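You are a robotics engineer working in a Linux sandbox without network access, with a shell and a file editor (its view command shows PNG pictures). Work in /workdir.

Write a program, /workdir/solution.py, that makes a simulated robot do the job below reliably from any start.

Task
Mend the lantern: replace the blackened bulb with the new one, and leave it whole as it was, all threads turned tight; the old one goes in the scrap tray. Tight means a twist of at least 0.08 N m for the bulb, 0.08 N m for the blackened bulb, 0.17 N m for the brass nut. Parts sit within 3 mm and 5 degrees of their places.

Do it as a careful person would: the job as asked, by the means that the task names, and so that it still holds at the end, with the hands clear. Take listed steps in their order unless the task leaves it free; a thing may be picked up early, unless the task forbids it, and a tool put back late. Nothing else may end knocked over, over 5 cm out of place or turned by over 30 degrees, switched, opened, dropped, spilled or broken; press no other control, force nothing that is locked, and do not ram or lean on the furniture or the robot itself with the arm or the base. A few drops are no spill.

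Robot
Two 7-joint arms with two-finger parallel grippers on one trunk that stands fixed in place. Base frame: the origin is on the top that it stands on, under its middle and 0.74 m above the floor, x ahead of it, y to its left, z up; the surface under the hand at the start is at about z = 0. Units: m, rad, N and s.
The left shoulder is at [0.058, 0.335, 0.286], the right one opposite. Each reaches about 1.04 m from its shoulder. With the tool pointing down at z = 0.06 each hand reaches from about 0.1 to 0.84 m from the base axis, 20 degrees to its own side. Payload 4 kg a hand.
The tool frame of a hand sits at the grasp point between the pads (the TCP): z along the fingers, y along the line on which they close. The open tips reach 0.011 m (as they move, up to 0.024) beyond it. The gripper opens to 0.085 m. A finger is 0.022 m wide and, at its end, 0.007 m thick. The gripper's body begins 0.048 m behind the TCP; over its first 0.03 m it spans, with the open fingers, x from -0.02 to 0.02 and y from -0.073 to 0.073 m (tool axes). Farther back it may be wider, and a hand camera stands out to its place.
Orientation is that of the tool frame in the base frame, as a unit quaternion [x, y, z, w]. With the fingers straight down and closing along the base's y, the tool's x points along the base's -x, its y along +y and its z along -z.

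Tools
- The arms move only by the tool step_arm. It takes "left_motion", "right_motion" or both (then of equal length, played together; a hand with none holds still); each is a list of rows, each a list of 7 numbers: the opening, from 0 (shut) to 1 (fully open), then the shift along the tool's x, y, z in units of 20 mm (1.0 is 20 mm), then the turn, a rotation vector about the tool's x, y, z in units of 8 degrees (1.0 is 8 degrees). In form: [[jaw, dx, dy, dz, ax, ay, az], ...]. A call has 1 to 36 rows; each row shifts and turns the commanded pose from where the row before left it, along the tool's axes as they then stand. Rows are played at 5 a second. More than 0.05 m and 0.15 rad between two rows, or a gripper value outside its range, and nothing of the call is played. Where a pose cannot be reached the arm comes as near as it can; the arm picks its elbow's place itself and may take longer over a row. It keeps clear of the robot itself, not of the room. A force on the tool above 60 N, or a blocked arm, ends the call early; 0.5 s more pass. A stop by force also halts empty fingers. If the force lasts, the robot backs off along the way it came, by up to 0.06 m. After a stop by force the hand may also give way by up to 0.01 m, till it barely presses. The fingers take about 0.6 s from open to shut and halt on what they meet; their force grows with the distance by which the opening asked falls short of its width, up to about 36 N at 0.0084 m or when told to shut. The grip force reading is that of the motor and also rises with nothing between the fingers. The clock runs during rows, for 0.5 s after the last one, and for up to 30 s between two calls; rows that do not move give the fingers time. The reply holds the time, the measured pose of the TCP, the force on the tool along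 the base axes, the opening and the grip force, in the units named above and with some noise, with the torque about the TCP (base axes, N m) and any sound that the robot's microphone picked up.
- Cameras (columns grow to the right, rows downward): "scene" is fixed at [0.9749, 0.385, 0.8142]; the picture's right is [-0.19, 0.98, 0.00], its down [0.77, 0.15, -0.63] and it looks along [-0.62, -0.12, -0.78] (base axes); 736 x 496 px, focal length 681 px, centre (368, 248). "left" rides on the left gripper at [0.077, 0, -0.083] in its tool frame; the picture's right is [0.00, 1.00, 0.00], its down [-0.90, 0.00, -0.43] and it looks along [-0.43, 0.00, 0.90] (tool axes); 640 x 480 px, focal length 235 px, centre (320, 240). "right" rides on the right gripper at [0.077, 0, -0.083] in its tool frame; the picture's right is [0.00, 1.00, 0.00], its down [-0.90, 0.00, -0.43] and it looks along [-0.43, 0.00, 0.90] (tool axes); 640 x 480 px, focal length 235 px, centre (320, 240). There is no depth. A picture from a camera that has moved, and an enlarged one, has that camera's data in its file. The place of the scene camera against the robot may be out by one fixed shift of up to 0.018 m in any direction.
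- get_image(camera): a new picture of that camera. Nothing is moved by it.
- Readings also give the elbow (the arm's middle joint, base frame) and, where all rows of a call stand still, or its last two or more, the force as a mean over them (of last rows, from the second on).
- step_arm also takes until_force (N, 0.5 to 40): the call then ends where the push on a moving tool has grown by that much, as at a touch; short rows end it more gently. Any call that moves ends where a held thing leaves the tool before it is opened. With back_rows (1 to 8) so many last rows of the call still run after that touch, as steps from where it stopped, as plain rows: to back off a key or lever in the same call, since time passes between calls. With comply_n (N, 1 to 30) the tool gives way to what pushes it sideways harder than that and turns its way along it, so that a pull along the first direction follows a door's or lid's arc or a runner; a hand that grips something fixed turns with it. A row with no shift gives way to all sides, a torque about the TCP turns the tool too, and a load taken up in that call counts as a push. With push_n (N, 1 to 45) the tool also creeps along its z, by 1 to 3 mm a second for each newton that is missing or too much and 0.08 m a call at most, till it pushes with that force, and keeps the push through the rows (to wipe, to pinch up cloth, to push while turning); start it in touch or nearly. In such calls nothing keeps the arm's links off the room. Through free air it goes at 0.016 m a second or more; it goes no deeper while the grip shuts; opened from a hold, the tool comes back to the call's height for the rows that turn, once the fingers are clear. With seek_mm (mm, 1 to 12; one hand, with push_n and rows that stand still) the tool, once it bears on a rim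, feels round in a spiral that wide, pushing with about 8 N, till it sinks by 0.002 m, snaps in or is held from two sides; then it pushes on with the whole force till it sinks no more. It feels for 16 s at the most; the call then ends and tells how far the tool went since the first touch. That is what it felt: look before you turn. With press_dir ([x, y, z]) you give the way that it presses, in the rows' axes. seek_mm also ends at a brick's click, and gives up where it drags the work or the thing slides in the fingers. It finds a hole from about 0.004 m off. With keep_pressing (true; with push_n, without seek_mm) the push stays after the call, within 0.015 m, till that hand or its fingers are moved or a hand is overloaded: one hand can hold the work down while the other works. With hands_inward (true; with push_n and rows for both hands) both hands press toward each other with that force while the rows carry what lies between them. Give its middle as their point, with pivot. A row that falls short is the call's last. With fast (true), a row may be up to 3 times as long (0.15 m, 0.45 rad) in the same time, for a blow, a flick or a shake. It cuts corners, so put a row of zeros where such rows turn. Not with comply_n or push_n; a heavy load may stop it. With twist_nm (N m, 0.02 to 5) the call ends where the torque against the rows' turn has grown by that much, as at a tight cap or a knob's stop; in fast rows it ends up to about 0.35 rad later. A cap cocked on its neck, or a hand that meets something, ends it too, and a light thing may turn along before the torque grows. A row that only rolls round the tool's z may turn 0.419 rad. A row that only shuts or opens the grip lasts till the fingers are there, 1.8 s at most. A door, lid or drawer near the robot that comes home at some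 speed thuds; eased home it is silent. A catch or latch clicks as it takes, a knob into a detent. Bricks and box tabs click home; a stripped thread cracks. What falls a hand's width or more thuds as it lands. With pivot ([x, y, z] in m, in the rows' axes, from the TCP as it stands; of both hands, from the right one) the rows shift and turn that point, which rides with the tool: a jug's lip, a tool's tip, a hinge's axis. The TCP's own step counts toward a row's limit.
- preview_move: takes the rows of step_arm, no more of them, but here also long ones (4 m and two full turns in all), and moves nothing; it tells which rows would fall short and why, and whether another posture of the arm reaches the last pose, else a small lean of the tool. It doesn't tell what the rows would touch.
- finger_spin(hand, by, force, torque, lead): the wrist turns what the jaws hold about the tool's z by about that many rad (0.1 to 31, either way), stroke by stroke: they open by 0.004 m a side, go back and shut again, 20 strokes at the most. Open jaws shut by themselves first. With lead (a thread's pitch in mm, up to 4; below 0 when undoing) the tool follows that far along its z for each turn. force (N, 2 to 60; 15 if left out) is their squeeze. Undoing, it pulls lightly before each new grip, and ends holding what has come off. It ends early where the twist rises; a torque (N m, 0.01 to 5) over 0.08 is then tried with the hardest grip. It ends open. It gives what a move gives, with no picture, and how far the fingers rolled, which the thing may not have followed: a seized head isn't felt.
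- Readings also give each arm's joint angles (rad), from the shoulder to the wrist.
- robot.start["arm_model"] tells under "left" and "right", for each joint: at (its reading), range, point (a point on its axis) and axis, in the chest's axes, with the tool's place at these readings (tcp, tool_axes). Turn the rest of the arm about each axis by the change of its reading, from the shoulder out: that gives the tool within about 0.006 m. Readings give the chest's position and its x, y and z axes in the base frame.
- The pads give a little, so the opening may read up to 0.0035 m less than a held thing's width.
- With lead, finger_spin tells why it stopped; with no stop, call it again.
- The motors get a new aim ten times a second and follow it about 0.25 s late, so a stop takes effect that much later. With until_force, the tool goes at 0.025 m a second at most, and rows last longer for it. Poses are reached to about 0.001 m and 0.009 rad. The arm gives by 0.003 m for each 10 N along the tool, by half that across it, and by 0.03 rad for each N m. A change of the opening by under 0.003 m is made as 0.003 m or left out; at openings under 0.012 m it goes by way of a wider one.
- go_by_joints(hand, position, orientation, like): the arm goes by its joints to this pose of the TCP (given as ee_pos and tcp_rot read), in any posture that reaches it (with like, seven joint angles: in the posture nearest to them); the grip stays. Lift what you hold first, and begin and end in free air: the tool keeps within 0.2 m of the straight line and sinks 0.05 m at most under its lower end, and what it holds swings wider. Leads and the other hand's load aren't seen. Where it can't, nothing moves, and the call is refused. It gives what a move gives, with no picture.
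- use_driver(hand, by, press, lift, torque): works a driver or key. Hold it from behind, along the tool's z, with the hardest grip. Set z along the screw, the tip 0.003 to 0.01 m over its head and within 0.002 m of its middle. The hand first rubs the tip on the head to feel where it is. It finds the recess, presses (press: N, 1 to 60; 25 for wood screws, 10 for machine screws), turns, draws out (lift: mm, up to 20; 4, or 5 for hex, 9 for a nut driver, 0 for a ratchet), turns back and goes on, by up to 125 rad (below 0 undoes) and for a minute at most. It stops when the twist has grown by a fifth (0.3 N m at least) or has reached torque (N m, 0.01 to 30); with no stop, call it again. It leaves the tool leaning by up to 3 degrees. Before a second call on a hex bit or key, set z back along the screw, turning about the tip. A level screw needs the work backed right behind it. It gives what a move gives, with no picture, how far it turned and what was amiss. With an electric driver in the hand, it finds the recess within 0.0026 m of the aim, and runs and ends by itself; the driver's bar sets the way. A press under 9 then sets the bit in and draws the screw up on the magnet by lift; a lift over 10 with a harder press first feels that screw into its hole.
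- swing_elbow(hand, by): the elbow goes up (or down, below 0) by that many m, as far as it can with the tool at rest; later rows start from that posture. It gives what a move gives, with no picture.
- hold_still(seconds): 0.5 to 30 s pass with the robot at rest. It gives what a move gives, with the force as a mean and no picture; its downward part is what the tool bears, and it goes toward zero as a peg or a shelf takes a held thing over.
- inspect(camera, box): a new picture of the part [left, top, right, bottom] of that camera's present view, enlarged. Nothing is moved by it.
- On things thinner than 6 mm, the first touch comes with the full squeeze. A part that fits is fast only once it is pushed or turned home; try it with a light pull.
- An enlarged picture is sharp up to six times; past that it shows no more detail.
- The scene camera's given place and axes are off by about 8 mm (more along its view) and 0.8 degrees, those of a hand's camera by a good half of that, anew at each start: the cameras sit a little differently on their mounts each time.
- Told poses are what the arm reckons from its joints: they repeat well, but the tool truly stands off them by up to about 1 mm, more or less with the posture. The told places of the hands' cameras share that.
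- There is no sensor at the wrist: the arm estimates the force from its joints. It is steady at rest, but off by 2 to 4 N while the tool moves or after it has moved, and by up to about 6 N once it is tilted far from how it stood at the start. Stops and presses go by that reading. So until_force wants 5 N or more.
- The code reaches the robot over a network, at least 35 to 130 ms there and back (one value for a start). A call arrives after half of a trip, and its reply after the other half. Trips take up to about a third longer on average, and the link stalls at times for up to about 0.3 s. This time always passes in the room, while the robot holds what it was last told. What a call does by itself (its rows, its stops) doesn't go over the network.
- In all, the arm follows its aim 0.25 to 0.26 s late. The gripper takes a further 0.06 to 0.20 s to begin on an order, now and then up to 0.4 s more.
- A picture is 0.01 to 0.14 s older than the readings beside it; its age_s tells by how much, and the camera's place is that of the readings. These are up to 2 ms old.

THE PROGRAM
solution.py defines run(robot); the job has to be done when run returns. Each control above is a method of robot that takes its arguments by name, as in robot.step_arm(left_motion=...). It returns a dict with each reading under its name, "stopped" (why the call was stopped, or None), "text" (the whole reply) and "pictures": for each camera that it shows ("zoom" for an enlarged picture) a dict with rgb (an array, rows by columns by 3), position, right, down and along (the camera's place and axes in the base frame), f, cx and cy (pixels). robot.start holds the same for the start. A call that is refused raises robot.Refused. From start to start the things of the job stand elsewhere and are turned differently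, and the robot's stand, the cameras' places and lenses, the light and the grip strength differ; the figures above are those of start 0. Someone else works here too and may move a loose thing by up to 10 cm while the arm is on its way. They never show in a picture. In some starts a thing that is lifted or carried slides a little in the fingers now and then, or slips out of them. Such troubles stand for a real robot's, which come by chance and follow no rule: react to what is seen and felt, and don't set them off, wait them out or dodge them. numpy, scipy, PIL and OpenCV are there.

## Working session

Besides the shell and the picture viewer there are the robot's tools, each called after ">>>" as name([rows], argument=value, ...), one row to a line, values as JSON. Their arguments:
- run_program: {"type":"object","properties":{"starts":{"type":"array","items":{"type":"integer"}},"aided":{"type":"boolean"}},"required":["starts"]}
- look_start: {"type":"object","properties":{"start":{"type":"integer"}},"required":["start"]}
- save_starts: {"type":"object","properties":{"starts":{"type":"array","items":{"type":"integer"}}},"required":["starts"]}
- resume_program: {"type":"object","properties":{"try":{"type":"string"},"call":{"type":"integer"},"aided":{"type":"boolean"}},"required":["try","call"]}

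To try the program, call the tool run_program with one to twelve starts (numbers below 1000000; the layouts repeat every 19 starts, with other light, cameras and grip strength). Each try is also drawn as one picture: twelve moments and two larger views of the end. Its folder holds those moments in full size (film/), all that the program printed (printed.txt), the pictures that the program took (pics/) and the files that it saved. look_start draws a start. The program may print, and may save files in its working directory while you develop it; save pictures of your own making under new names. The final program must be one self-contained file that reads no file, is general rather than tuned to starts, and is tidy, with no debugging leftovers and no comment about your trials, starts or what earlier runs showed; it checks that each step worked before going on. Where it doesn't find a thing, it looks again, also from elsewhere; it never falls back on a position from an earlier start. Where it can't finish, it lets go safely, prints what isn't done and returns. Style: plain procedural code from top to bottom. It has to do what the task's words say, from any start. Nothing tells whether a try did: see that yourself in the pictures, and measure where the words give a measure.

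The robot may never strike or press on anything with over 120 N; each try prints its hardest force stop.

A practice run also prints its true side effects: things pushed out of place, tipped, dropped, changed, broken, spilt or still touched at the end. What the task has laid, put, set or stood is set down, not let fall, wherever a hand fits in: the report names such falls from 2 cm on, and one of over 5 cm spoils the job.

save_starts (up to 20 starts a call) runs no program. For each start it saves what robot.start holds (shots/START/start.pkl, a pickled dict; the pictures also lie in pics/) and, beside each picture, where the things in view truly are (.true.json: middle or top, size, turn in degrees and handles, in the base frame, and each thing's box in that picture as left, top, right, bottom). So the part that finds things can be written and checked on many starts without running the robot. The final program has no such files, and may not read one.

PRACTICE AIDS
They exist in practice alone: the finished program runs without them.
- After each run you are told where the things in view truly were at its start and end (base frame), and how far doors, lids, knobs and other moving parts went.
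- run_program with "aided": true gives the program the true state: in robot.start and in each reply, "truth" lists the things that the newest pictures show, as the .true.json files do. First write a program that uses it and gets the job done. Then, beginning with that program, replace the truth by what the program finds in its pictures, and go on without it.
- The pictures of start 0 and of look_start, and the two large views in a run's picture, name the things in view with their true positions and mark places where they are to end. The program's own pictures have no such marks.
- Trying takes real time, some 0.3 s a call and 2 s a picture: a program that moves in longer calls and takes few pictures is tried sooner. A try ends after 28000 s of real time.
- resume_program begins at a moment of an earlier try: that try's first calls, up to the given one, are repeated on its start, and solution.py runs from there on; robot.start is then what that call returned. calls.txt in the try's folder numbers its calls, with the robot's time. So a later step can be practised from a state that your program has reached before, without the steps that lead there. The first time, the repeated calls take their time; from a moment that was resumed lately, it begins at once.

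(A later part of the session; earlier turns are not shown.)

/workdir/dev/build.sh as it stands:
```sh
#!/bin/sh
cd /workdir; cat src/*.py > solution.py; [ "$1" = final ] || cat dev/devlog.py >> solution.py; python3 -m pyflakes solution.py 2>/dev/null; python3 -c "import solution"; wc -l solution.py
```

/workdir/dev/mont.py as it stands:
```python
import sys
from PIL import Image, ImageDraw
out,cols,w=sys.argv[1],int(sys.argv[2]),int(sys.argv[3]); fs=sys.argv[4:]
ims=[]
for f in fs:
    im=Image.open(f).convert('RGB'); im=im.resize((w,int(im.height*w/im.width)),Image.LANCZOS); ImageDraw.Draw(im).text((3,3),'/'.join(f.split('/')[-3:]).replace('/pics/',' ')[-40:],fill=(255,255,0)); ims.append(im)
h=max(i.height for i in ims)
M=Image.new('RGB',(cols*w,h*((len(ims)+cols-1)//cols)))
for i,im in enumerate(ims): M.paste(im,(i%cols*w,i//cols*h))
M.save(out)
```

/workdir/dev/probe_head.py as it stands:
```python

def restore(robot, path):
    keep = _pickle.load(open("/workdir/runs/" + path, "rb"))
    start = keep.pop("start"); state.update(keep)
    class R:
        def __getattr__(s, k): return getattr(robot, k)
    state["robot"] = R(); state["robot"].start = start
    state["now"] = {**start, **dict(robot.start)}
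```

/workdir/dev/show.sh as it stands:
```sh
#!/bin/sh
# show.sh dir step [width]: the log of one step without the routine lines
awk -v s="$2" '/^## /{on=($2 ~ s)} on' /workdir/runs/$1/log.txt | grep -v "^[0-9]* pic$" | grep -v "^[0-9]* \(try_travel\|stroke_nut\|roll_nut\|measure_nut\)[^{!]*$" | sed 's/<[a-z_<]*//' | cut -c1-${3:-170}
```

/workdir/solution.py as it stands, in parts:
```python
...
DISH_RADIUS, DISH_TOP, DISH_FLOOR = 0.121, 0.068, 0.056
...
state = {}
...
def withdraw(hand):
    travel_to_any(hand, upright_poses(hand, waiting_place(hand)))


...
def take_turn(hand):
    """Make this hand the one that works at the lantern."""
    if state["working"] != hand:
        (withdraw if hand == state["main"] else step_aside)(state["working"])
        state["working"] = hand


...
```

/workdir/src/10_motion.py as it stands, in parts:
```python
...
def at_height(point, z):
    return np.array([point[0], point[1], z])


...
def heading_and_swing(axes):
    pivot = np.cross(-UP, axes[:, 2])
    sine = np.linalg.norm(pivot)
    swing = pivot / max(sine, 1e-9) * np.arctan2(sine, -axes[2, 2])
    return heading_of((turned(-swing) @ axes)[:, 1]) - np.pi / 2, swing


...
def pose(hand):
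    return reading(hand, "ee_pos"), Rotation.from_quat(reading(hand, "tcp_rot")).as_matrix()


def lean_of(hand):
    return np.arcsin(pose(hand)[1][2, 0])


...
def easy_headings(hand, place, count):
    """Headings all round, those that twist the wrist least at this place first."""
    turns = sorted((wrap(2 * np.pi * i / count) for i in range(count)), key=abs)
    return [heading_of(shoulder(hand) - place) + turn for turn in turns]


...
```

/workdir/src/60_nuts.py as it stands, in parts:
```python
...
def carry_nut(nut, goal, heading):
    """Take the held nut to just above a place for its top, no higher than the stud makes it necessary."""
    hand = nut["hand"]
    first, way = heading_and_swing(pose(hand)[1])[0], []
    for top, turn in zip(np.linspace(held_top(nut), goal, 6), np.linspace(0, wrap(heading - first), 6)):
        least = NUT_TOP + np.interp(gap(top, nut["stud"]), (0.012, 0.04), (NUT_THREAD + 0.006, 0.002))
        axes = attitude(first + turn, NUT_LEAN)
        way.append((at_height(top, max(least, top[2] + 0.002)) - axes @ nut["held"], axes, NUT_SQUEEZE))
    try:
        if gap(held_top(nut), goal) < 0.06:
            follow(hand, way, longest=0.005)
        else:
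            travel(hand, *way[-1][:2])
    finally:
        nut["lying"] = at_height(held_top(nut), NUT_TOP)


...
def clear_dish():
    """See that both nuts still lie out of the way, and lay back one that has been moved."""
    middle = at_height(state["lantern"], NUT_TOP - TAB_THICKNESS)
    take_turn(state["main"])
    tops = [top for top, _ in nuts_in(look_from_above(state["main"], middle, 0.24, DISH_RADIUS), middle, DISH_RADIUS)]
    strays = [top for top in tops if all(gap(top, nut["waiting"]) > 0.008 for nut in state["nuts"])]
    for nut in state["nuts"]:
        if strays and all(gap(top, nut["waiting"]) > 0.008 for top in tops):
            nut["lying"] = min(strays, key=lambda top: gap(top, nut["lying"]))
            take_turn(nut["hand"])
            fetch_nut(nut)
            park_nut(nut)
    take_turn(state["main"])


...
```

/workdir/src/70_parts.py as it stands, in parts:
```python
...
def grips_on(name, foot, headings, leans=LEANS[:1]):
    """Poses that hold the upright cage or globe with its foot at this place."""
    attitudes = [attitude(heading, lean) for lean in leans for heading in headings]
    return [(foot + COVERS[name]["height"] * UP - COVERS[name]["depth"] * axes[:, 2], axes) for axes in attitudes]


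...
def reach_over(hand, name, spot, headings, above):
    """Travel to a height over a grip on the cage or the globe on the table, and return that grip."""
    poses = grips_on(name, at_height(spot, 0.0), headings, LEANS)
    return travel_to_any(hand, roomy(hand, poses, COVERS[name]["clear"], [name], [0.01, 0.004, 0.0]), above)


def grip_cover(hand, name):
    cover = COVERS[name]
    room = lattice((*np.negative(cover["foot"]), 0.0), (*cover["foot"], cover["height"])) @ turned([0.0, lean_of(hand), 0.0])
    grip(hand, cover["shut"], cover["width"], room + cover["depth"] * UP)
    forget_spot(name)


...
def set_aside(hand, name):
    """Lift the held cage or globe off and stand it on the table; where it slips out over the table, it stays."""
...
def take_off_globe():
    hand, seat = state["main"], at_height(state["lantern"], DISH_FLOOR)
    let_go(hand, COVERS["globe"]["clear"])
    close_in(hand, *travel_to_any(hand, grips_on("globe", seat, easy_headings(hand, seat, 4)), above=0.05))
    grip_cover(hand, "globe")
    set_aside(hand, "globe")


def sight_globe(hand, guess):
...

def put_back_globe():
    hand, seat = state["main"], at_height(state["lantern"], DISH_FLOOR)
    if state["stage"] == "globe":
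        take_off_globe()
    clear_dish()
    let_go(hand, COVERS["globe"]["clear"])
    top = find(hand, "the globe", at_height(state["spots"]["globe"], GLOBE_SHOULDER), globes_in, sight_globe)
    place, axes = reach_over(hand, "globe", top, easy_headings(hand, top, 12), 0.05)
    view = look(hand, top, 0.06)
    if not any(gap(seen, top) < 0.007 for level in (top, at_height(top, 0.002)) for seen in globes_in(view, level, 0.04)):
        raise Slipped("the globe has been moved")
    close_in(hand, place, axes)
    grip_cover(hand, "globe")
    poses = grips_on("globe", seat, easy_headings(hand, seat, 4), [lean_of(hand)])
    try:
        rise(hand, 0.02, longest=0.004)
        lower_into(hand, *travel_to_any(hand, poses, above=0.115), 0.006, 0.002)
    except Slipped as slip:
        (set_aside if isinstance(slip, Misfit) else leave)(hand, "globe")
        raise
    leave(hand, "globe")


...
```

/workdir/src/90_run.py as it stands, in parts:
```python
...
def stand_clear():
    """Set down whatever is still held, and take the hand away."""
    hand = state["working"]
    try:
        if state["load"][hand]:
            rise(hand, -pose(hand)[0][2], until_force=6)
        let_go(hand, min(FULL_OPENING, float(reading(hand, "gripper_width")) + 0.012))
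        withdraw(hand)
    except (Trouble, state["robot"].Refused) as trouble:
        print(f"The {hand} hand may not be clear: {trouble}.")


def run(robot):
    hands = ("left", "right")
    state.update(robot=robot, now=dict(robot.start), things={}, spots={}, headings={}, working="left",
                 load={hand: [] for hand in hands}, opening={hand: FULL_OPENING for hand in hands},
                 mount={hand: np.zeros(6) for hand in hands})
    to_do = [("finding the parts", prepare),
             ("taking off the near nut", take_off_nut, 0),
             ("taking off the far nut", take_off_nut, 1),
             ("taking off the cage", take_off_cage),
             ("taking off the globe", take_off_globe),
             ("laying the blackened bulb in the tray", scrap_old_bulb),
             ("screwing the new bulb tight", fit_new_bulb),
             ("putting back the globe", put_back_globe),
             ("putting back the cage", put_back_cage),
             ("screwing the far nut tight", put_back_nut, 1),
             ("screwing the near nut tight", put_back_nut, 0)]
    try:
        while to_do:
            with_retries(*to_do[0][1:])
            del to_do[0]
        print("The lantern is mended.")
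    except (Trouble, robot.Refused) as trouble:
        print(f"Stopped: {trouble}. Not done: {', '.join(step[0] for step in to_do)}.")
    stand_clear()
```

```bash
cd /workdir && python3 - <<'E'
import sys,re; sys.path.insert(0,'dev'); from ed import *
sub('10_motion.py','''def lean_of(hand):''','''def facing(hand):
    return heading_and_swing(pose(hand)[1])[0]


def lean_of(hand):''')
for p in ('60_nuts.py','70_parts.py'):
    s=open('src/'+p).read(); print(p,s.count('heading_and_swing(pose(hand)[1])[0]')); open('src/'+p,'w').write(s.replace('heading_and_swing(pose(hand)[1])[0]','facing(hand)'))
sub('70_parts.py','''    grip_cover(hand, "globe")
    set_aside(hand, "globe")
''','''    grip_cover(hand, "globe")
    state["headings"]["seated globe"] = facing(hand)
    set_aside(hand, "globe")
''')
sub('70_parts.py','''def put_back_globe():
    hand, seat = state["main"], at_height(state["lantern"], DISH_FLOOR)
''','''def put_back_globe():
    """Stand the globe over the bulb, turned as it was wherever the wrist allows."""
    hand, seat, headings = state["main"], at_height(state["lantern"], DISH_FLOOR), state["headings"]
''')
sub('70_parts.py','''    place, axes = reach_over(hand, "globe", top, easy_headings(hand, top, 12), 0.05)
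''','''    turn = headings["globe"] - headings["seated globe"]
    place, axes = reach_over(hand, "globe", top, np.add(easy_headings(hand, seat, 12), turn), 0.05)
''')
sub('70_parts.py','''    poses = grips_on("globe", seat, easy_headings(hand, seat, 4), [lean_of(hand)])
''','''    headings["seated globe"] = facing(hand) - turn
    poses = grips_on("globe", seat, [headings["seated globe"], *easy_headings(hand, seat, 4)], [lean_of(hand)])
''')
sub('90_run.py','''and take the hand away."""''','''and take the hands away."""''')
sub('90_run.py','''        withdraw(hand)
''','''        take_turn(state["main"])
        withdraw(state["main"])
''')
sub('90_run.py','''print(f"The {hand} hand may not be clear: {trouble}.")''','''print(f"The hands may not be clear: {trouble}.")''')
sub('90_run.py','''headings={}, working="left",''','''headings={}, main="left", working="left",''')
E
dev/build.sh final; rm -f log.txt; diff old/final_036.py solution.py; cp solution.py old/final_037.py
```

```text
60_nuts.py 2
70_parts.py 1
1628 solution.py
135a136,139
> def facing(hand):
>     return heading_and_swing(pose(hand)[1])[0]
> 
> 
1109c1113
<     first, way = heading_and_swing(pose(hand)[1])[0], []
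---
>     first, way = facing(hand), []
1189c1193
<             follow(hand, sweep[-1:], start=stance(on_stud(nut), heading_and_swing(pose(hand)[1])[0]))
---
>             follow(hand, sweep[-1:], start=stance(on_stud(nut), facing(hand)))
1255c1259
<         state["headings"][name] = heading_and_swing(pose(hand)[1])[0]
---
>         state["headings"][name] = facing(hand)
1305a1310
>     state["headings"]["seated globe"] = facing(hand)
1321c1326,1327
<     hand, seat = state["main"], at_height(state["lantern"], DISH_FLOOR)
---
>     """Stand the globe over the bulb, turned as it was wherever the wrist allows."""
>     hand, seat, headings = state["main"], at_height(state["lantern"], DISH_FLOOR), state["headings"]
1327c1333,1334
<     place, axes = reach_over(hand, "globe", top, easy_headings(hand, top, 12), 0.05)
---
>     turn = headings["globe"] - headings["seated globe"]
>     place, axes = reach_over(hand, "globe", top, np.add(easy_headings(hand, seat, 12), turn), 0.05)
1333c1340,1341
<     poses = grips_on("globe", seat, easy_headings(hand, seat, 4), [lean_of(hand)])
---
>     headings["seated globe"] = facing(hand) - turn
>     poses = grips_on("globe", seat, [headings["seated globe"], *easy_headings(hand, seat, 4)], [lean_of(hand)])
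1585c1593
<     """Set down whatever is still held, and take the hand away."""
---
>     """Set down whatever is still held, and take the hands away."""
1591c1599,1600
<         withdraw(hand)
---
>         take_turn(state["main"])
>         withdraw(state["main"])
1593c1602
<         print(f"The {hand} hand may not be clear: {trouble}.")
---
>         print(f"The hands may not be clear: {trouble}.")
1598c1607
<     state.update(robot=robot, now=dict(robot.start), things={}, spots={}, headings={}, working="left",
---
>     state.update(robot=robot, now=dict(robot.start), things={}, spots={}, headings={}, main="left", working="left",
```

>>> run_program(starts=[152,153,154,155,156,157,158,159,160,161,162,163], aided=false)

```text
start 152: the program ran to its end; ended at 1201 s after 532 calls; force stops 0; side effects: none; picture: runs/037_start152/film.png
truly, at the start (base frame, m): glass globe middle [0.389, 0.248, 0.103], turned 45.0 degrees; wire cage middle [0.389, 0.248, 0.12], turned 45.0 degrees; bulb middle [0.488, 0.386, 0.016], turned 7.0 degrees; brass nut middle [0.342, 0.201, 0.067], turned 45.0 degrees; brass nut middle [0.436, 0.294, 0.067], turned 45.0 degrees; blackened bulb middle [0.389, 0.248, 0.098], turned 45.0 degrees; scrap tray top [0.567, 0.527, 0.004], turned -126.0 degrees; leaflet middle [0.277, 0.534, 0.133], turned 40.0 degrees; scrap tray middle [0.567, 0.527, 0.015], turned 54.0 degrees; bulb block middle [0.565, 0.313, 0.012], turned 70.0 degrees
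truly, at the end (base frame, m): glass globe middle [0.389, 0.246, 0.103], turned 44.0 degrees; wire cage middle [0.39, 0.248, 0.12], turned 45.0 degrees; bulb middle [0.389, 0.248, 0.098], turned -61.0 degrees; brass nut middle [0.342, 0.201, 0.067], turned 82.0 degrees; brass nut middle [0.436, 0.294, 0.067], turned 145.0 degrees; blackened bulb middle [0.567, 0.527, 0.02], turned -15.0 degrees; scrap tray top [0.567, 0.527, 0.004], turned -126.0 degrees; leaflet middle [0.277, 0.534, 0.133], turned 40.0 degrees
The lantern is mended.

start 153: the program ran to its end; ended at 1341 s after 622 calls; force stops 0; side effects: none; picture: runs/037_start153/film.png
truly, at the start (base frame, m): glass globe middle [0.247, -0.389, 0.103], turned -45.0 degrees; wire cage middle [0.247, -0.389, 0.12], turned -45.0 degrees; bulb middle [0.363, -0.708, 0.016], turned -67.0 degrees; brass nut middle [0.294, -0.436, 0.067], turned -45.0 degrees; blackened bulb middle [0.247, -0.389, 0.098], turned -45.0 degrees; scrap tray top [0.439, -0.519, 0.004], turned 121.0 degrees; scrap tray middle [0.439, -0.519, 0.015], turned -59.0 degrees; leaflet middle [0.56, -0.22, 0.133], turned -41.0 degrees; bulb block middle [0.291, -0.6, 0.012], turned -41.0 degrees
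truly, at the end (base frame, m): glass globe middle [0.248, -0.389, 0.103], turned -136.0 degrees; wire cage middle [0.248, -0.389, 0.12], turned -45.0 degrees; bulb middle [0.247, -0.389, 0.098], turned -86.0 degrees; brass nut middle [0.201, -0.342, 0.067], turned 138.0 degrees; brass nut middle [0.294, -0.436, 0.067], turned -29.0 degrees; blackened bulb middle [0.451, -0.521, 0.021], turned -78.0 degrees; scrap tray top [0.439, -0.519, 0.004], turned 121.0 degrees; scrap tray middle [0.439, -0.519, 0.015], turned -59.0 degrees; bulb block middle [0.291, -0.6, 0.012], turned -41.0 degrees; leaflet middle [0.56, -0.22, 0.133], turned -41.0 degrees
Trying again: the right hand lost what it held.
Trying again: the right hand missed its grip.
The lantern is mended.

start 154: the program ran to its end; ended at 1355 s after 608 calls; force stops 0; side effects: none; picture: runs/037_start154/film.png
truly, at the start (base frame, m): glass globe middle [0.247, -0.389, 0.103], turned -45.0 degrees; wire cage middle [0.247, -0.389, 0.12], turned -45.0 degrees; bulb middle [0.359, -0.549, 0.016], turned -19.0 degrees; brass nut middle [0.201, -0.342, 0.067], turned -45.0 degrees; brass nut middle [0.294, -0.436, 0.067], turned -45.0 degrees; blackened bulb middle [0.247, -0.389, 0.098], turned -45.0 degrees; scrap tray top [0.493, -0.608, 0.004], turned 137.0 degrees; leaflet middle [0.39, -0.189, 0.133], turned -55.0 degrees; bulb block middle [0.267, -0.618, 0.012], turned -44.0 degrees; scrap tray middle [0.493, -0.608, 0.015], turned -43.0 degrees
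truly, at the end (base frame, m): glass globe middle [0.248, -0.389, 0.103], turned -45.0 degrees; wire cage middle [0.247, -0.388, 0.12], turned -46.0 degrees; bulb middle [0.247, -0.389, 0.098], turned -115.0 degrees; brass nut middle [0.201, -0.342, 0.067], turned -173.0 degrees; brass nut middle [0.294, -0.436, 0.067], turned 137.0 degrees; blackened bulb middle [0.473, -0.603, 0.02], turned -43.0 degrees; scrap tray top [0.493, -0.608, 0.004], turned 137.0 degrees; bulb block middle [0.267, -0.618, 0.012], turned -44.0 degrees; leaflet middle [0.39, -0.189, 0.133], turned -55.0 degrees; scrap tray middle [0.493, -0.608, 0.015], turned -43.0 degrees
The lantern is mended.

start 155: the program ran to its end; ended at 1211 s after 547 calls; force stops 0; side effects: none; picture: runs/037_start155/film.png
truly, at the start (base frame, m): glass globe middle [0.247, -0.389, 0.103], turned -45.0 degrees; wire cage middle [0.247, -0.389, 0.12], turned -45.0 degrees; bulb middle [0.311, -0.692, 0.016], turned -134.0 degrees; brass nut middle [0.294, -0.436, 0.067], turned -45.0 degrees; blackened bulb middle [0.247, -0.389, 0.098], turned -45.0 degrees; scrap tray top [0.525, -0.533, 0.004], turned 103.0 degrees; bulb block middle [0.38, -0.641, 0.012], turned -50.0 degrees; scrap tray middle [0.525, -0.533, 0.015], turned -77.0 degrees; leaflet middle [0.406, -0.124, 0.133], turned -38.0 degrees
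truly, at the end (base frame, m): glass globe middle [0.248, -0.389, 0.103], turned -51.0 degrees; wire cage middle [0.248, -0.39, 0.12], turned -45.0 degrees; bulb middle [0.247, -0.389, 0.098], turned 18.0 degrees; brass nut middle [0.201, -0.342, 0.067], turned 144.0 degrees; brass nut middle [0.294, -0.436, 0.067], turned 9.0 degrees; blackened bulb middle [0.531, -0.548, 0.02], turned 122.0 degrees; scrap tray top [0.525, -0.533, 0.004], turned 103.0 degrees; bulb block middle [0.38, -0.641, 0.012], turned -50.0 degrees; leaflet middle [0.406, -0.124, 0.133], turned -38.0 degrees; scrap tray middle [0.525, -0.533, 0.015], turned -77.0 degrees
The lantern is mended.

start 156: the program ran to its end; ended at 1312 s after 571 calls; force stops 0; side effects: none; picture: runs/037_start156/film.png
truly, at the start (base frame, m): glass globe middle [0.247, -0.389, 0.103], turned -45.0 degrees; wire cage middle [0.247, -0.389, 0.12], turned -45.0 degrees; bulb middle [0.425, -0.669, 0.016], turned -6.0 degrees; brass nut middle [0.201, -0.342, 0.067], turned -45.0 degrees; brass nut middle [0.294, -0.436, 0.067], turned -45.0 degrees; blackened bulb middle [0.247, -0.389, 0.098], turned -45.0 degrees; scrap tray top [0.463, -0.517, 0.004], turned 140.0 degrees; scrap tray middle [0.463, -0.517, 0.015], turned -40.0 degrees; leaflet middle [0.418, -0.147, 0.133], turned -56.0 degrees; bulb block middle [0.299, -0.57, 0.012], turned -82.0 degrees
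truly, at the end (base frame, m): glass globe middle [0.248, -0.389, 0.103], turned -45.0 degrees; wire cage middle [0.248, -0.39, 0.12], turned -45.0 degrees; bulb middle [0.247, -0.389, 0.098], turned -110.0 degrees; brass nut middle [0.201, -0.342, 0.067], turned 22.0 degrees; brass nut middle [0.294, -0.436, 0.067], turned 59.0 degrees; blackened bulb middle [0.454, -0.519, 0.021], turned 116.0 degrees; scrap tray top [0.463, -0.517, 0.004], turned 140.0 degrees; bulb block middle [0.299, -0.57, 0.012], turned -82.0 degrees; scrap tray middle [0.463, -0.517, 0.015], turned -40.0 degrees; leaflet middle [0.418, -0.147, 0.133], turned -56.0 degrees
The lantern is mended.

start 157: the program ran to its end; ended at 1236 s after 564 calls; force stops 0; side effects: none; picture: runs/037_start157/film.png
truly, at the start (base frame, m): glass globe middle [0.247, -0.389, 0.103], turned -45.0 degrees; wire cage middle [0.247, -0.389, 0.12], turned -45.0 degrees; bulb middle [0.383, -0.488, 0.016], turned -91.0 degrees; brass nut middle [0.201, -0.342, 0.067], turned -45.0 degrees; brass nut middle [0.294, -0.436, 0.067], turned -45.0 degrees; blackened bulb middle [0.247, -0.389, 0.098], turned -45.0 degrees; scrap tray top [0.527, -0.559, 0.004], turned 139.0 degrees; scrap tray middle [0.527, -0.559, 0.015], turned -41.0 degrees; leaflet middle [0.346, -0.12, 0.133], turned -51.0 degrees; bulb block middle [0.234, -0.609, 0.012], turned -45.0 degrees
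truly, at the end (base frame, m): glass globe middle [0.247, -0.389, 0.103], turned 45.0 degrees; wire cage middle [0.247, -0.389, 0.12], turned -45.0 degrees; bulb middle [0.247, -0.389, 0.098], turned -66.0 degrees; brass nut middle [0.201, -0.342, 0.067], turned 110.0 degrees; brass nut middle [0.294, -0.436, 0.067], turned 37.0 degrees; blackened bulb middle [0.529, -0.567, 0.021], turned -72.0 degrees; scrap tray top [0.527, -0.559, 0.004], turned 139.0 degrees; bulb block middle [0.234, -0.609, 0.012], turned -45.0 degrees; leaflet middle [0.346, -0.12, 0.133], turned -51.0 degrees; scrap tray middle [0.527, -0.559, 0.015], turned -41.0 degrees
The lantern is mended.

start 158: the program ran to its end; ended at 1303 s after 626 calls; force stops 0; side effects: none; picture: runs/037_start158/film.png
truly, at the start (base frame, m): glass globe middle [0.389, 0.248, 0.103], turned 45.0 degrees; wire cage middle [0.389, 0.248, 0.12], turned 45.0 degrees; bulb middle [0.61, 0.212, 0.016], turned -99.0 degrees; brass nut middle [0.342, 0.201, 0.067], turned 45.0 degrees; brass nut middle [0.436, 0.294, 0.067], turned 45.0 degrees; blackened bulb middle [0.389, 0.248, 0.098], turned 45.0 degrees; scrap tray top [0.515, 0.459, 0.004], turned -150.0 degrees; leaflet middle [0.253, 0.561, 0.133], turned 55.0 degrees; scrap tray middle [0.515, 0.459, 0.015], turned 30.0 degrees; bulb block middle [0.651, 0.395, 0.012], turned 68.0 degrees
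truly, at the end (base frame, m): glass globe middle [0.388, 0.249, 0.103], turned 44.0 degrees; wire cage middle [0.389, 0.248, 0.12], turned 45.0 degrees; bulb middle [0.389, 0.248, 0.098], turned -85.0 degrees; brass nut middle [0.342, 0.201, 0.067], turned 146.0 degrees; brass nut middle [0.436, 0.294, 0.067], turned 104.0 degrees; blackened bulb middle [0.514, 0.454, 0.021], turned 29.0 degrees; scrap tray top [0.515, 0.459, 0.004], turned -150.0 degrees; leaflet middle [0.253, 0.561, 0.133], turned 55.0 degrees; scrap tray middle [0.515, 0.459, 0.015], turned 30.0 degrees
Trying again: the new bulb has to be laid where it is easier to take.
Trying again: a part does not go into its seat.
The lantern is mended.

start 159: the program ran to its end; ended at 1004 s after 449 calls; force stops 0; side effects: none; picture: runs/037_start159/film.png
truly, at the start (base frame, m): glass globe middle [0.247, -0.389, 0.103], turned -45.0 degrees; wire cage middle [0.247, -0.389, 0.12], turned -45.0 degrees; bulb middle [0.229, -0.595, 0.016], turned 74.0 degrees; brass nut middle [0.201, -0.342, 0.067], turned -45.0 degrees; brass nut middle [0.294, -0.436, 0.067], turned -45.0 degrees; blackened bulb middle [0.247, -0.389, 0.098], turned -45.0 degrees; scrap tray top [0.523, -0.555, 0.004], turned 142.0 degrees; bulb block middle [0.392, -0.625, 0.012], turned -27.0 degrees; scrap tray middle [0.523, -0.555, 0.015], turned -38.0 degrees; leaflet middle [0.477, -0.215, 0.133], turned -53.0 degrees
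truly, at the end (base frame, m): glass globe middle [0.247, -0.388, 0.103], turned -45.0 degrees; wire cage middle [0.248, -0.388, 0.12], turned -45.0 degrees; bulb middle [0.247, -0.389, 0.098], turned -87.0 degrees; brass nut middle [0.238, -0.315, 0.064], turned 10.0 degrees; brass nut middle [0.289, -0.403, 0.068], turned -78.0 degrees; blackened bulb middle [0.519, -0.551, 0.021], turned 113.0 degrees; scrap tray top [0.523, -0.555, 0.004], turned 142.0 degrees; bulb block middle [0.392, -0.625, 0.012], turned -27.0 degrees; scrap tray middle [0.523, -0.555, 0.015], turned -38.0 degrees; leaflet middle [0.477, -0.215, 0.133], turned -53.0 degrees
Trying again: a nut is not where it should be.
Stopped: a nut is not to be seen. Not done: screwing the far nut tight, screwing the near nut tight.

start 160: the program ran to its end; ended at 1493 s after 717 calls; force stops 0; side effects: none; picture: runs/037_start160/film.png
truly, at the start (base frame, m): glass globe middle [0.247, -0.389, 0.103], turned -45.0 degrees; wire cage middle [0.247, -0.389, 0.12], turned -45.0 degrees; bulb middle [0.276, -0.586, 0.016], turned 62.0 degrees; brass nut middle [0.201, -0.342, 0.067], turned -45.0 degrees; brass nut middle [0.294, -0.436, 0.067], turned -45.0 degrees; blackened bulb middle [0.247, -0.389, 0.098], turned -45.0 degrees; scrap tray top [0.521, -0.461, 0.004], turned 111.0 degrees; leaflet middle [0.38, -0.1, 0.133], turned -50.0 degrees; bulb block middle [0.342, -0.681, 0.012], turned -43.0 degrees; scrap tray middle [0.521, -0.461, 0.015], turned -69.0 degrees
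truly, at the end (base frame, m): glass globe middle [0.247, -0.39, 0.103], turned -46.0 degrees; wire cage middle [0.249, -0.389, 0.12], turned -45.0 degrees; bulb middle [0.247, -0.389, 0.098], turned 8.0 degrees; brass nut middle [0.201, -0.342, 0.067], turned 101.0 degrees; brass nut middle [0.294, -0.436, 0.067], turned 0.0 degrees; blackened bulb middle [0.537, -0.473, 0.02], turned 121.0 degrees; scrap tray top [0.521, -0.461, 0.004], turned 111.0 degrees; leaflet middle [0.382, -0.096, 0.133], turned -51.0 degrees; bulb block middle [0.342, -0.681, 0.012], turned -43.0 degrees; scrap tray middle [0.521, -0.461, 0.015], turned -69.0 degrees
Trying again: the new bulb has to be laid where it is easier to take.
Trying again: a part does not go into its seat.
The lantern is mended.

start 161: the program ran to its end; ended at 994 s after 472 calls; force stops 0; side effects: none; picture: runs/037_start161/film.png
truly, at the start (base frame, m): glass globe middle [0.247, -0.389, 0.103], turned -45.0 degrees; wire cage middle [0.247, -0.389, 0.12], turned -45.0 degrees; bulb middle [0.21, -0.576, 0.016], turned -37.0 degrees; brass nut middle [0.201, -0.342, 0.067], turned -45.0 degrees; brass nut middle [0.294, -0.436, 0.067], turned -45.0 degrees; blackened bulb middle [0.247, -0.389, 0.098], turned -45.0 degrees; scrap tray top [0.517, -0.557, 0.004], turned 155.0 degrees; leaflet middle [0.394, -0.202, 0.133], turned -48.0 degrees; scrap tray middle [0.517, -0.557, 0.015], turned -25.0 degrees; bulb block middle [0.405, -0.649, 0.012], turned -48.0 degrees
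truly, at the end (base frame, m): glass globe middle [0.247, -0.388, 0.103], turned 40.0 degrees; wire cage middle [0.5, -0.691, 0.08], turned -121.0 degrees; bulb middle [0.247, -0.389, 0.098], turned -31.0 degrees; brass nut middle [0.239, -0.316, 0.064], turned -171.0 degrees; brass nut middle [0.256, -0.461, 0.064], turned 46.0 degrees; blackened bulb middle [0.502, -0.547, 0.02], turned -70.0 degrees; scrap tray top [0.518, -0.555, 0.004], turned 156.0 degrees; leaflet middle [0.394, -0.202, 0.133], turned -48.0 degrees; scrap tray middle [0.518, -0.555, 0.015], turned -24.0 degrees; bulb block middle [0.405, -0.648, 0.012], turned -48.0 degrees
Trying again: the new bulb has to be laid where it is easier to take.
Trying again: the right hand lost what it held.
Stopped: the cage is not to be seen. Not done: putting back the cage, screwing the far nut tight, screwing the near nut tight.

start 162: the program ran to its end; ended at 1319 s after 591 calls; force stops 0; side effects: none; picture: runs/037_start162/film.png
truly, at the start (base frame, m): glass globe middle [0.247, -0.389, 0.103], turned -45.0 degrees; wire cage middle [0.247, -0.389, 0.12], turned -45.0 degrees; bulb middle [0.209, -0.601, 0.016], turned -66.0 degrees; brass nut middle [0.201, -0.342, 0.067], turned -45.0 degrees; brass nut middle [0.294, -0.436, 0.067], turned -45.0 degrees; blackened bulb middle [0.247, -0.389, 0.098], turned -45.0 degrees; scrap tray top [0.512, -0.569, 0.004], turned 140.0 degrees; leaflet middle [0.508, -0.195, 0.133], turned -33.0 degrees; scrap tray middle [0.512, -0.569, 0.015], turned -40.0 degrees; bulb block middle [0.381, -0.65, 0.012], turned -32.0 degrees
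truly, at the end (base frame, m): glass globe middle [0.247, -0.389, 0.103], turned -51.0 degrees; wire cage middle [0.247, -0.388, 0.12], turned -45.0 degrees; bulb middle [0.247, -0.389, 0.098], turned -78.0 degrees; brass nut middle [0.201, -0.342, 0.067], turned -1.0 degrees; brass nut middle [0.294, -0.436, 0.067], turned 39.0 degrees; blackened bulb middle [0.516, -0.566, 0.021], turned -62.0 degrees; scrap tray top [0.512, -0.569, 0.004], turned 140.0 degrees; leaflet middle [0.508, -0.195, 0.133], turned -33.0 degrees; scrap tray middle [0.512, -0.569, 0.015], turned -40.0 degrees; bulb block middle [0.381, -0.65, 0.012], turned -32.0 degrees
Trying again: the right hand missed its grip.
The lantern is mended.

start 163: the program ran to its end; ended at 1332 s after 606 calls; force stops 0; side effects: none; picture: runs/037_start163/film.png
truly, at the start (base frame, m): glass globe middle [0.247, -0.389, 0.103], turned -45.0 degrees; wire cage middle [0.247, -0.389, 0.12], turned -45.0 degrees; bulb middle [0.423, -0.732, 0.016], turned -70.0 degrees; brass nut middle [0.201, -0.342, 0.067], turned -45.0 degrees; brass nut middle [0.294, -0.436, 0.067], turned -45.0 degrees; blackened bulb middle [0.247, -0.389, 0.098], turned -45.0 degrees; scrap tray top [0.459, -0.515, 0.004], turned 136.0 degrees; scrap tray middle [0.459, -0.515, 0.015], turned -44.0 degrees; bulb block middle [0.319, -0.621, 0.012], turned -23.0 degrees; leaflet middle [0.47, -0.226, 0.133], turned -39.0 degrees
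truly, at the end (base frame, m): glass globe middle [0.247, -0.39, 0.103], turned 43.0 degrees; wire cage middle [0.248, -0.389, 0.12], turned -45.0 degrees; bulb middle [0.247, -0.389, 0.098], turned -101.0 degrees; brass nut middle [0.201, -0.342, 0.067], turned -16.0 degrees; brass nut middle [0.294, -0.436, 0.067], turned 104.0 degrees; blackened bulb middle [0.445, -0.503, 0.02], turned -59.0 degrees; scrap tray top [0.459, -0.515, 0.004], turned 136.0 degrees; bulb block middle [0.319, -0.621, 0.012], turned -23.0 degrees; scrap tray middle [0.459, -0.515, 0.015], turned -44.0 degrees; leaflet middle [0.47, -0.226, 0.133], turned -39.0 degrees
Trying again: the new bulb has slid in the fingers.
The lantern is mended.
```

View /workdir/runs/037_start161/film.png

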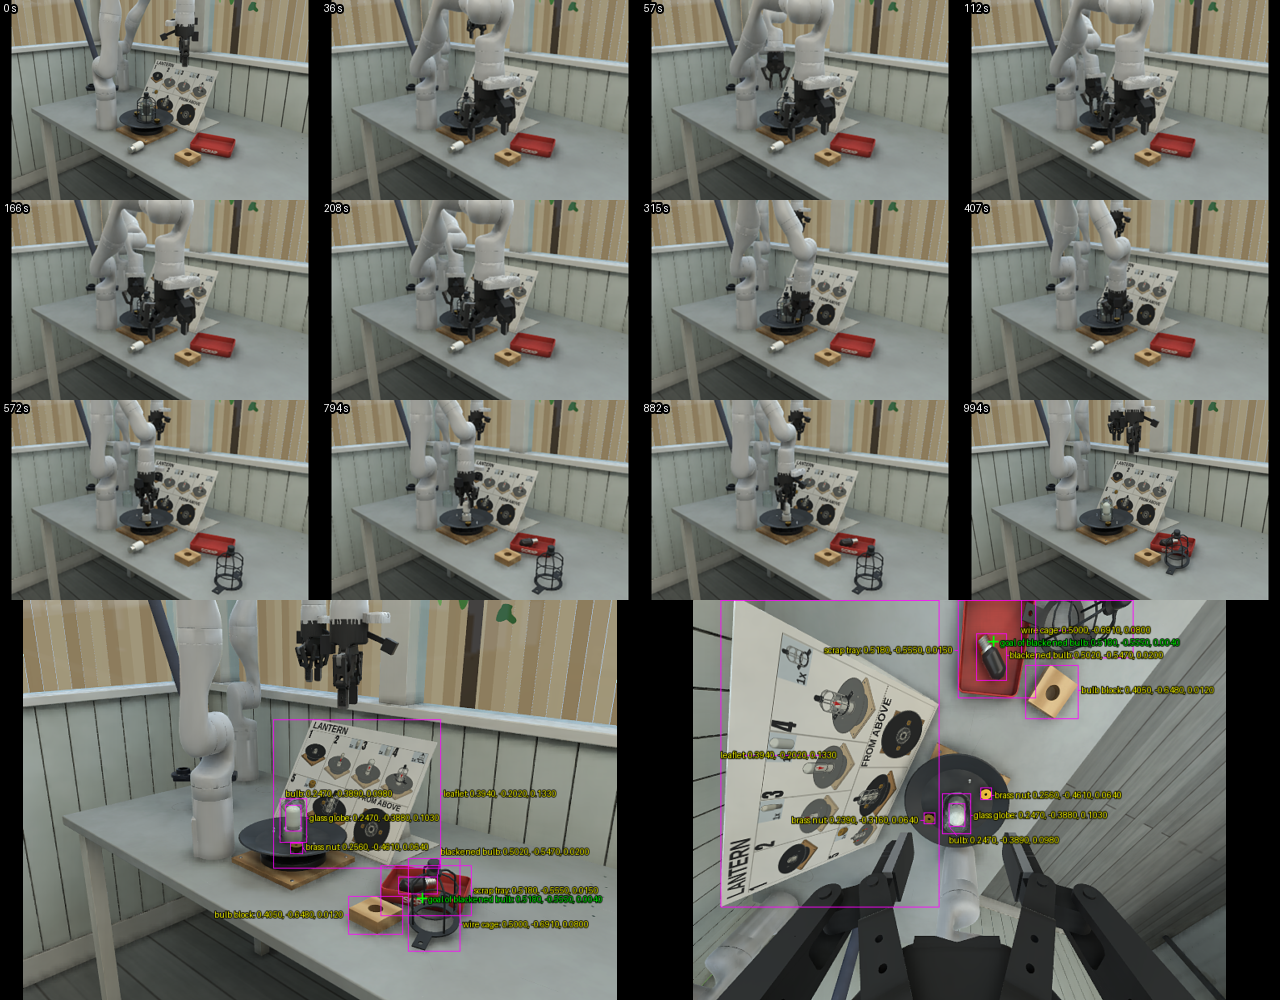

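```bash
cd /workdir; ls runs/037_start159 runs/037_start159/pics | tail -30; tail -42 runs/037_start159/calls.txt | cut -c1-200
```

```text
424_zoom.json
424_zoom.png
429_zoom.json
429_zoom.png
438_zoom.json
438_zoom.png
454_zoom.json
454_zoom.png
459_zoom.json
459_zoom.png
461_zoom.json
461_zoom.png
463_zoom.json
463_zoom.png
467_zoom.json
467_zoom.png
477_zoom.json
477_zoom.png
478_zoom.json
478_zoom.png
485_zoom.json
485_zoom.png
486_zoom.json
486_zoom.png
490_zoom.json
490_zoom.png
493_zoom.json
493_zoom.png
496_zoom.json
496_zoom.png
408 936.9 s step_arm
409 939.6 s step_arm
410 939.7 s inspect
411 941.4 s step_arm
412 941.5 s inspect
413 942.9 s step_arm
414 943.0 s inspect
415 943.9 s step_arm
416 944.6 s step_arm
417 946.5 s step_arm
418 946.5 s inspect
419 948.1 s step_arm
420 949.3 s step_arm
421 959.7 s step_arm
422 960.4 s step_arm
423 972.2 s step_arm
424 973.0 s step_arm
425 983.1 s step_arm
426 984.5 s step_arm
427 984.6 s inspect
428 984.7 s inspect
429 986.3 s hold_still
430 987.1 s step_arm
431 987.2 s preview_move
432 988.6 s step_arm
433 990.0 s step_arm
434 991.2 s step_arm
435 991.3 s inspect
436 991.4 s inspect
437 991.5 s preview_move
438 992.8 s step_arm
439 997.0 s step_arm
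440 997.1 s inspect
441 997.4 s preview_move
442 998.5 s step_arm
443 998.6 s inspect
444 998.9 s preview_move
445 1001.0 s step_arm
446 1001.1 s inspect
447 1002.4 s step_arm
448 1002.5 s preview_move
449 1003.8 s step_arm
```

```bash
cd /workdir && dev/build.sh && cd runs/037_start159/pics && ls *.png | tail -16 | tr '\n' ' ' && cd /workdir && python3 dev/mont.py /tmp/m159.png 4 400 $(ls runs/037_start159/pics/*.png | tail -16)
```

```text
1703 solution.py
405_zoom.png 424_zoom.png 429_zoom.png 438_zoom.png 454_zoom.png 459_zoom.png 461_zoom.png 463_zoom.png 467_zoom.png 477_zoom.png 478_zoom.png 485_zoom.png 486_zoom.png 490_zoom.png 493_zoom.png 496_zoom.png 
```

View /tmp/m159.png

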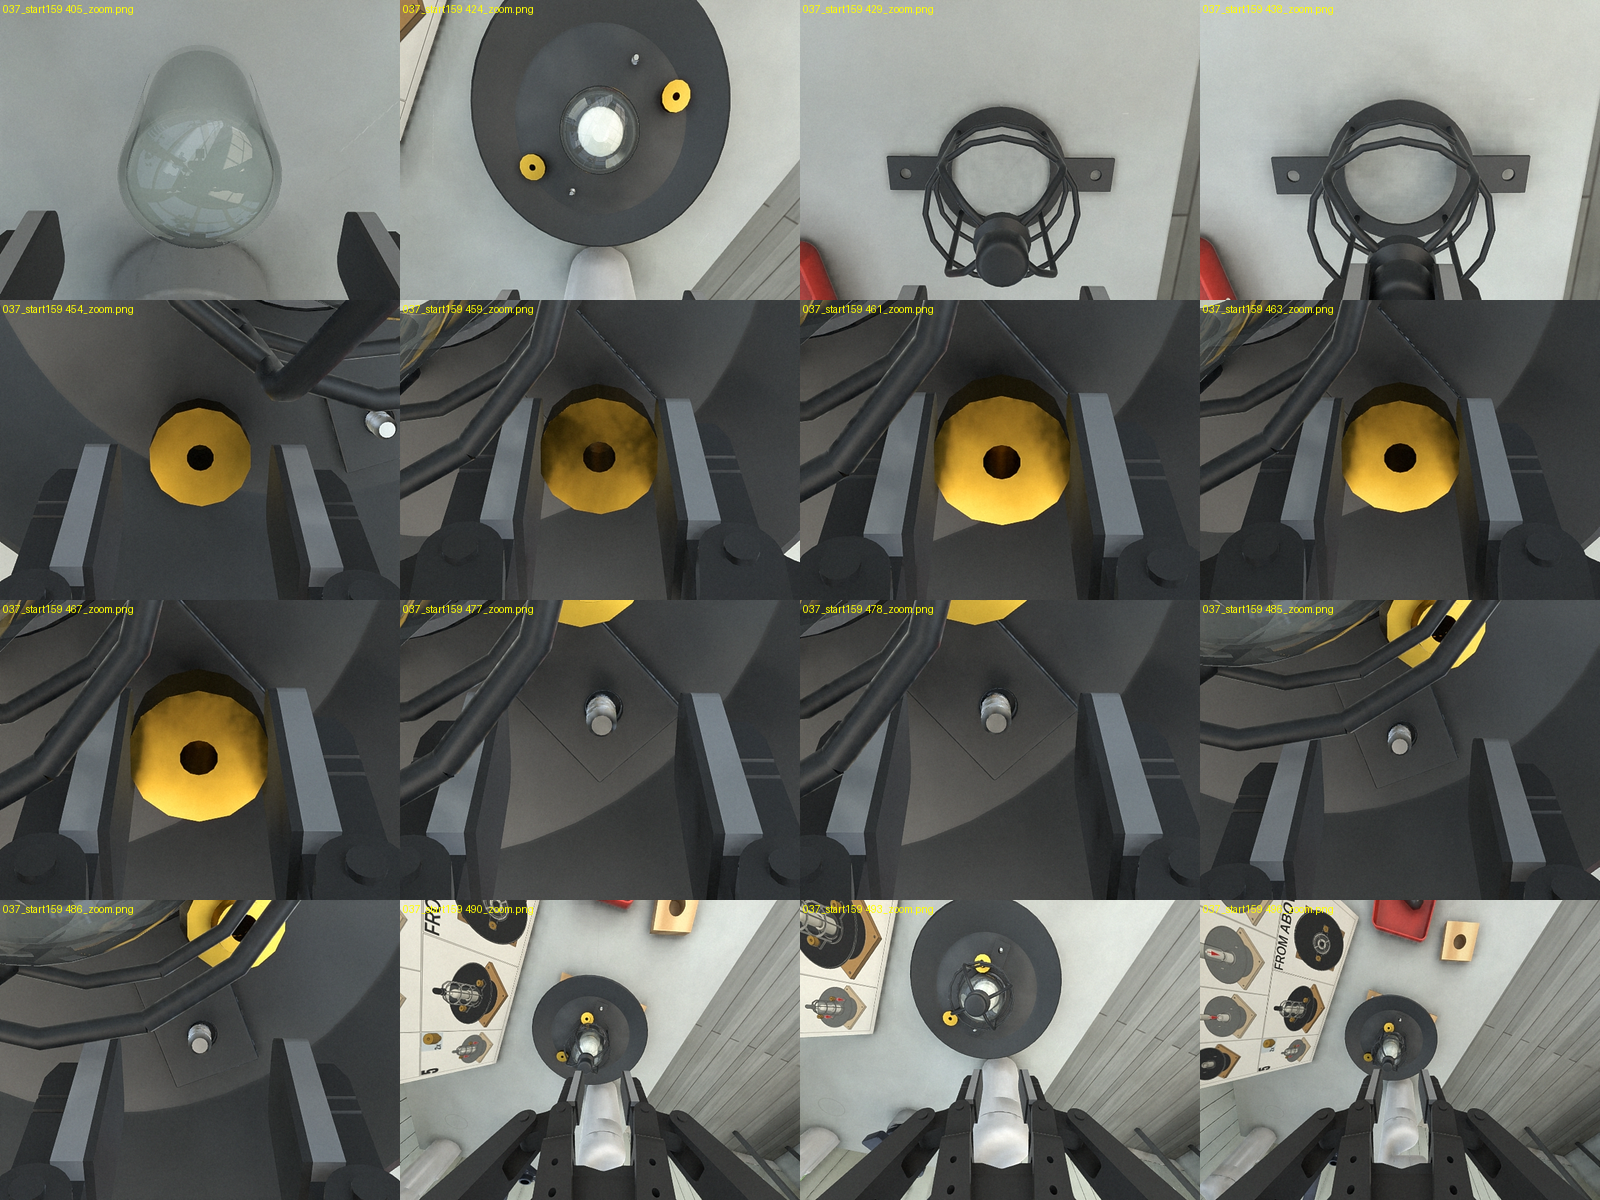

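>>> run_program(starts=[159,161,160,157], aided=true)

```text
start 159: the program ran to its end; ended at 1265 s after 577 calls; force stops 0; side effects: none; picture: runs/038_start159/film.png
truly, at the start (base frame, m): glass globe middle [0.247, -0.389, 0.103], turned -45.0 degrees; wire cage middle [0.247, -0.389, 0.12], turned -45.0 degrees; bulb middle [0.229, -0.595, 0.016], turned 74.0 degrees; brass nut middle [0.201, -0.342, 0.067], turned -45.0 degrees; brass nut middle [0.294, -0.436, 0.067], turned -45.0 degrees; blackened bulb middle [0.247, -0.389, 0.098], turned -45.0 degrees; scrap tray top [0.523, -0.555, 0.004], turned 142.0 degrees; bulb block middle [0.392, -0.625, 0.012], turned -27.0 degrees; scrap tray middle [0.523, -0.555, 0.015], turned -38.0 degrees; leaflet middle [0.477, -0.215, 0.133], turned -53.0 degrees
truly, at the end (base frame, m): glass globe middle [0.247, -0.389, 0.103], turned -45.0 degrees; wire cage middle [0.248, -0.39, 0.12], turned -45.0 degrees; bulb middle [0.247, -0.389, 0.098], turned 29.0 degrees; brass nut middle [0.201, -0.342, 0.067], turned -82.0 degrees; brass nut middle [0.294, -0.436, 0.067], turned 70.0 degrees; blackened bulb middle [0.516, -0.546, 0.021], turned -56.0 degrees; scrap tray top [0.523, -0.555, 0.004], turned 142.0 degrees; bulb block middle [0.392, -0.625, 0.012], turned -27.0 degrees; scrap tray middle [0.523, -0.555, 0.015], turned -38.0 degrees; leaflet middle [0.477, -0.215, 0.133], turned -53.0 degrees
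Trying again: the globe has been moved.
The lantern is mended.

start 161: the program ran to its end; ended at 1519 s after 713 calls; force stops 0; side effects: none; picture: runs/038_start161/film.png
truly, at the start (base frame, m): glass globe middle [0.247, -0.389, 0.103], turned -45.0 degrees; wire cage middle [0.247, -0.389, 0.12], turned -45.0 degrees; bulb middle [0.21, -0.576, 0.016], turned -37.0 degrees; brass nut middle [0.201, -0.342, 0.067], turned -45.0 degrees; brass nut middle [0.294, -0.436, 0.067], turned -45.0 degrees; blackened bulb middle [0.247, -0.389, 0.098], turned -45.0 degrees; scrap tray top [0.517, -0.557, 0.004], turned 155.0 degrees; leaflet middle [0.394, -0.202, 0.133], turned -48.0 degrees; scrap tray middle [0.517, -0.557, 0.015], turned -25.0 degrees; bulb block middle [0.405, -0.649, 0.012], turned -48.0 degrees
truly, at the end (base frame, m): glass globe middle [0.247, -0.389, 0.103], turned -51.0 degrees; wire cage middle [0.248, -0.389, 0.12], turned -45.0 degrees; bulb middle [0.247, -0.389, 0.098], turned -31.0 degrees; brass nut middle [0.201, -0.342, 0.067], turned -50.0 degrees; brass nut middle [0.294, -0.436, 0.067], turned 92.0 degrees; blackened bulb middle [0.509, -0.548, 0.02], turned -68.0 degrees; scrap tray top [0.517, -0.557, 0.004], turned 155.0 degrees; leaflet middle [0.395, -0.201, 0.133], turned -48.0 degrees; scrap tray middle [0.517, -0.557, 0.015], turned -25.0 degrees; bulb block middle [0.405, -0.649, 0.012], turned -48.0 degrees
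Trying again: the new bulb has to be laid where it is easier to take.
Trying again: a part does not go into its seat.
The lantern is mended.

start 160: the program ran to its end; ended at 1349 s after 619 calls; force stops 0; side effects: none; picture: runs/038_start160/film.png
truly, at the start (base frame, m): glass globe middle [0.247, -0.389, 0.103], turned -45.0 degrees; wire cage middle [0.247, -0.389, 0.12], turned -45.0 degrees; bulb middle [0.276, -0.586, 0.016], turned 62.0 degrees; brass nut middle [0.201, -0.342, 0.067], turned -45.0 degrees; brass nut middle [0.294, -0.436, 0.067], turned -45.0 degrees; blackened bulb middle [0.247, -0.389, 0.098], turned -45.0 degrees; scrap tray top [0.521, -0.461, 0.004], turned 111.0 degrees; leaflet middle [0.38, -0.1, 0.133], turned -50.0 degrees; bulb block middle [0.342, -0.681, 0.012], turned -43.0 degrees; scrap tray middle [0.521, -0.461, 0.015], turned -69.0 degrees
truly, at the end (base frame, m): glass globe middle [0.248, -0.388, 0.103], turned 45.0 degrees; wire cage middle [0.248, -0.389, 0.12], turned -45.0 degrees; bulb middle [0.247, -0.389, 0.098], turned 7.0 degrees; brass nut middle [0.201, -0.342, 0.067], turned 94.0 degrees; brass nut middle [0.294, -0.436, 0.067], turned 27.0 degrees; blackened bulb middle [0.535, -0.468, 0.021], turned 127.0 degrees; scrap tray top [0.521, -0.461, 0.004], turned 111.0 degrees; leaflet middle [0.38, -0.1, 0.133], turned -50.0 degrees; bulb block middle [0.342, -0.681, 0.012], turned -43.0 degrees; scrap tray middle [0.521, -0.461, 0.015], turned -69.0 degrees
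Trying again: the new bulb has to be laid where it is easier to take.
The lantern is mended.

start 157: the program ran to its end; ended at 1285 s after 579 calls; force stops 0; side effects: none; picture: runs/038_start157/film.png
truly, at the start (base frame, m): glass globe middle [0.247, -0.389, 0.103], turned -45.0 degrees; wire cage middle [0.247, -0.389, 0.12], turned -45.0 degrees; bulb middle [0.383, -0.488, 0.016], turned -91.0 degrees; brass nut middle [0.201, -0.342, 0.067], turned -45.0 degrees; brass nut middle [0.294, -0.436, 0.067], turned -45.0 degrees; blackened bulb middle [0.247, -0.389, 0.098], turned -45.0 degrees; scrap tray top [0.527, -0.559, 0.004], turned 139.0 degrees; scrap tray middle [0.527, -0.559, 0.015], turned -41.0 degrees; leaflet middle [0.346, -0.12, 0.133], turned -51.0 degrees; bulb block middle [0.234, -0.609, 0.012], turned -45.0 degrees
truly, at the end (base frame, m): glass globe middle [0.248, -0.389, 0.103], turned -45.0 degrees; wire cage middle [0.247, -0.39, 0.12], turned -45.0 degrees; bulb middle [0.247, -0.389, 0.098], turned -67.0 degrees; brass nut middle [0.201, -0.342, 0.067], turned 107.0 degrees; brass nut middle [0.294, -0.436, 0.067], turned 26.0 degrees; blackened bulb middle [0.528, -0.566, 0.021], turned -67.0 degrees; scrap tray top [0.527, -0.559, 0.004], turned 139.0 degrees; bulb block middle [0.234, -0.609, 0.012], turned -45.0 degrees; leaflet middle [0.346, -0.12, 0.133], turned -51.0 degrees; scrap tray middle [0.527, -0.559, 0.015], turned -41.0 degrees
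The lantern is mended.
```

```bash
cd /workdir && ls runs | tail -6 && cat dev/probe.sh && cat dev/sh2.sh && ls dev && ls runs/037_start159 && cat runs/037_start159/printed.txt && sed -n 395,430p runs/037_start159/calls.txt
```

```text
037_start162
037_start163
038_start157
038_start159
038_start160
038_start161
#!/bin/sh
# probe.sh file.py: solution.py = sources + logger + file (which redefines run or job)
cd /workdir; cat src/*.py dev/devlog.py dev/probe_head.py $1 > solution.py; python3 -c "import solution"
#!/bin/sh
# sh2.sh dir step [width]: compact view
/workdir/dev/show.sh $1 "$2" 400 | sed 's/F\[[^]]*\] M[-0-9.]* //; s/ q\[[^]]*\]//; s/ (\(left\|right\) hand)//; s/no reach.*(row/no reach (row/' | cut -c1-${3:-150}
build.sh
bulbs.py
devlog.py
ed.py
first.py
kin.py
last.sh
lib0.py
lib1.py
lib2.py
mont.py
moves.py
nutland.py
off.py
probe.sh
probe_head.py
resume.py
sh2.sh
show.sh
slides.py
stance.py
t1.py
tight.py
util.py
calls.txt
film
film.png
pics
printed.txt
solution.py
Trying again: a nut is not where it should be.
Stopped: a nut is not to be seen. Not done: screwing the far nut tight, screwing the near nut tight.
395 921.0 s step_arm
396 921.8 s step_arm
397 922.5 s step_arm
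398 926.0 s step_arm
399 927.2 s step_arm
400 928.1 s step_arm
401 929.3 s step_arm
402 929.4 s preview_move
403 932.0 s step_arm
404 933.2 s step_arm
405 933.3 s inspect
406 934.1 s step_arm
407 935.7 s step_arm
408 936.9 s step_arm
409 939.6 s step_arm
410 939.7 s inspect
411 941.4 s step_arm
412 941.5 s inspect
413 942.9 s step_arm
414 943.0 s inspect
415 943.9 s step_arm
416 944.6 s step_arm
417 946.5 s step_arm
418 946.5 s inspect
419 948.1 s step_arm
420 949.3 s step_arm
421 959.7 s step_arm
422 960.4 s step_arm
423 972.2 s step_arm
424 973.0 s step_arm
425 983.1 s step_arm
426 984.5 s step_arm
427 984.6 s inspect
428 984.7 s inspect
429 986.3 s hold_still
430 987.1 s step_arm
```

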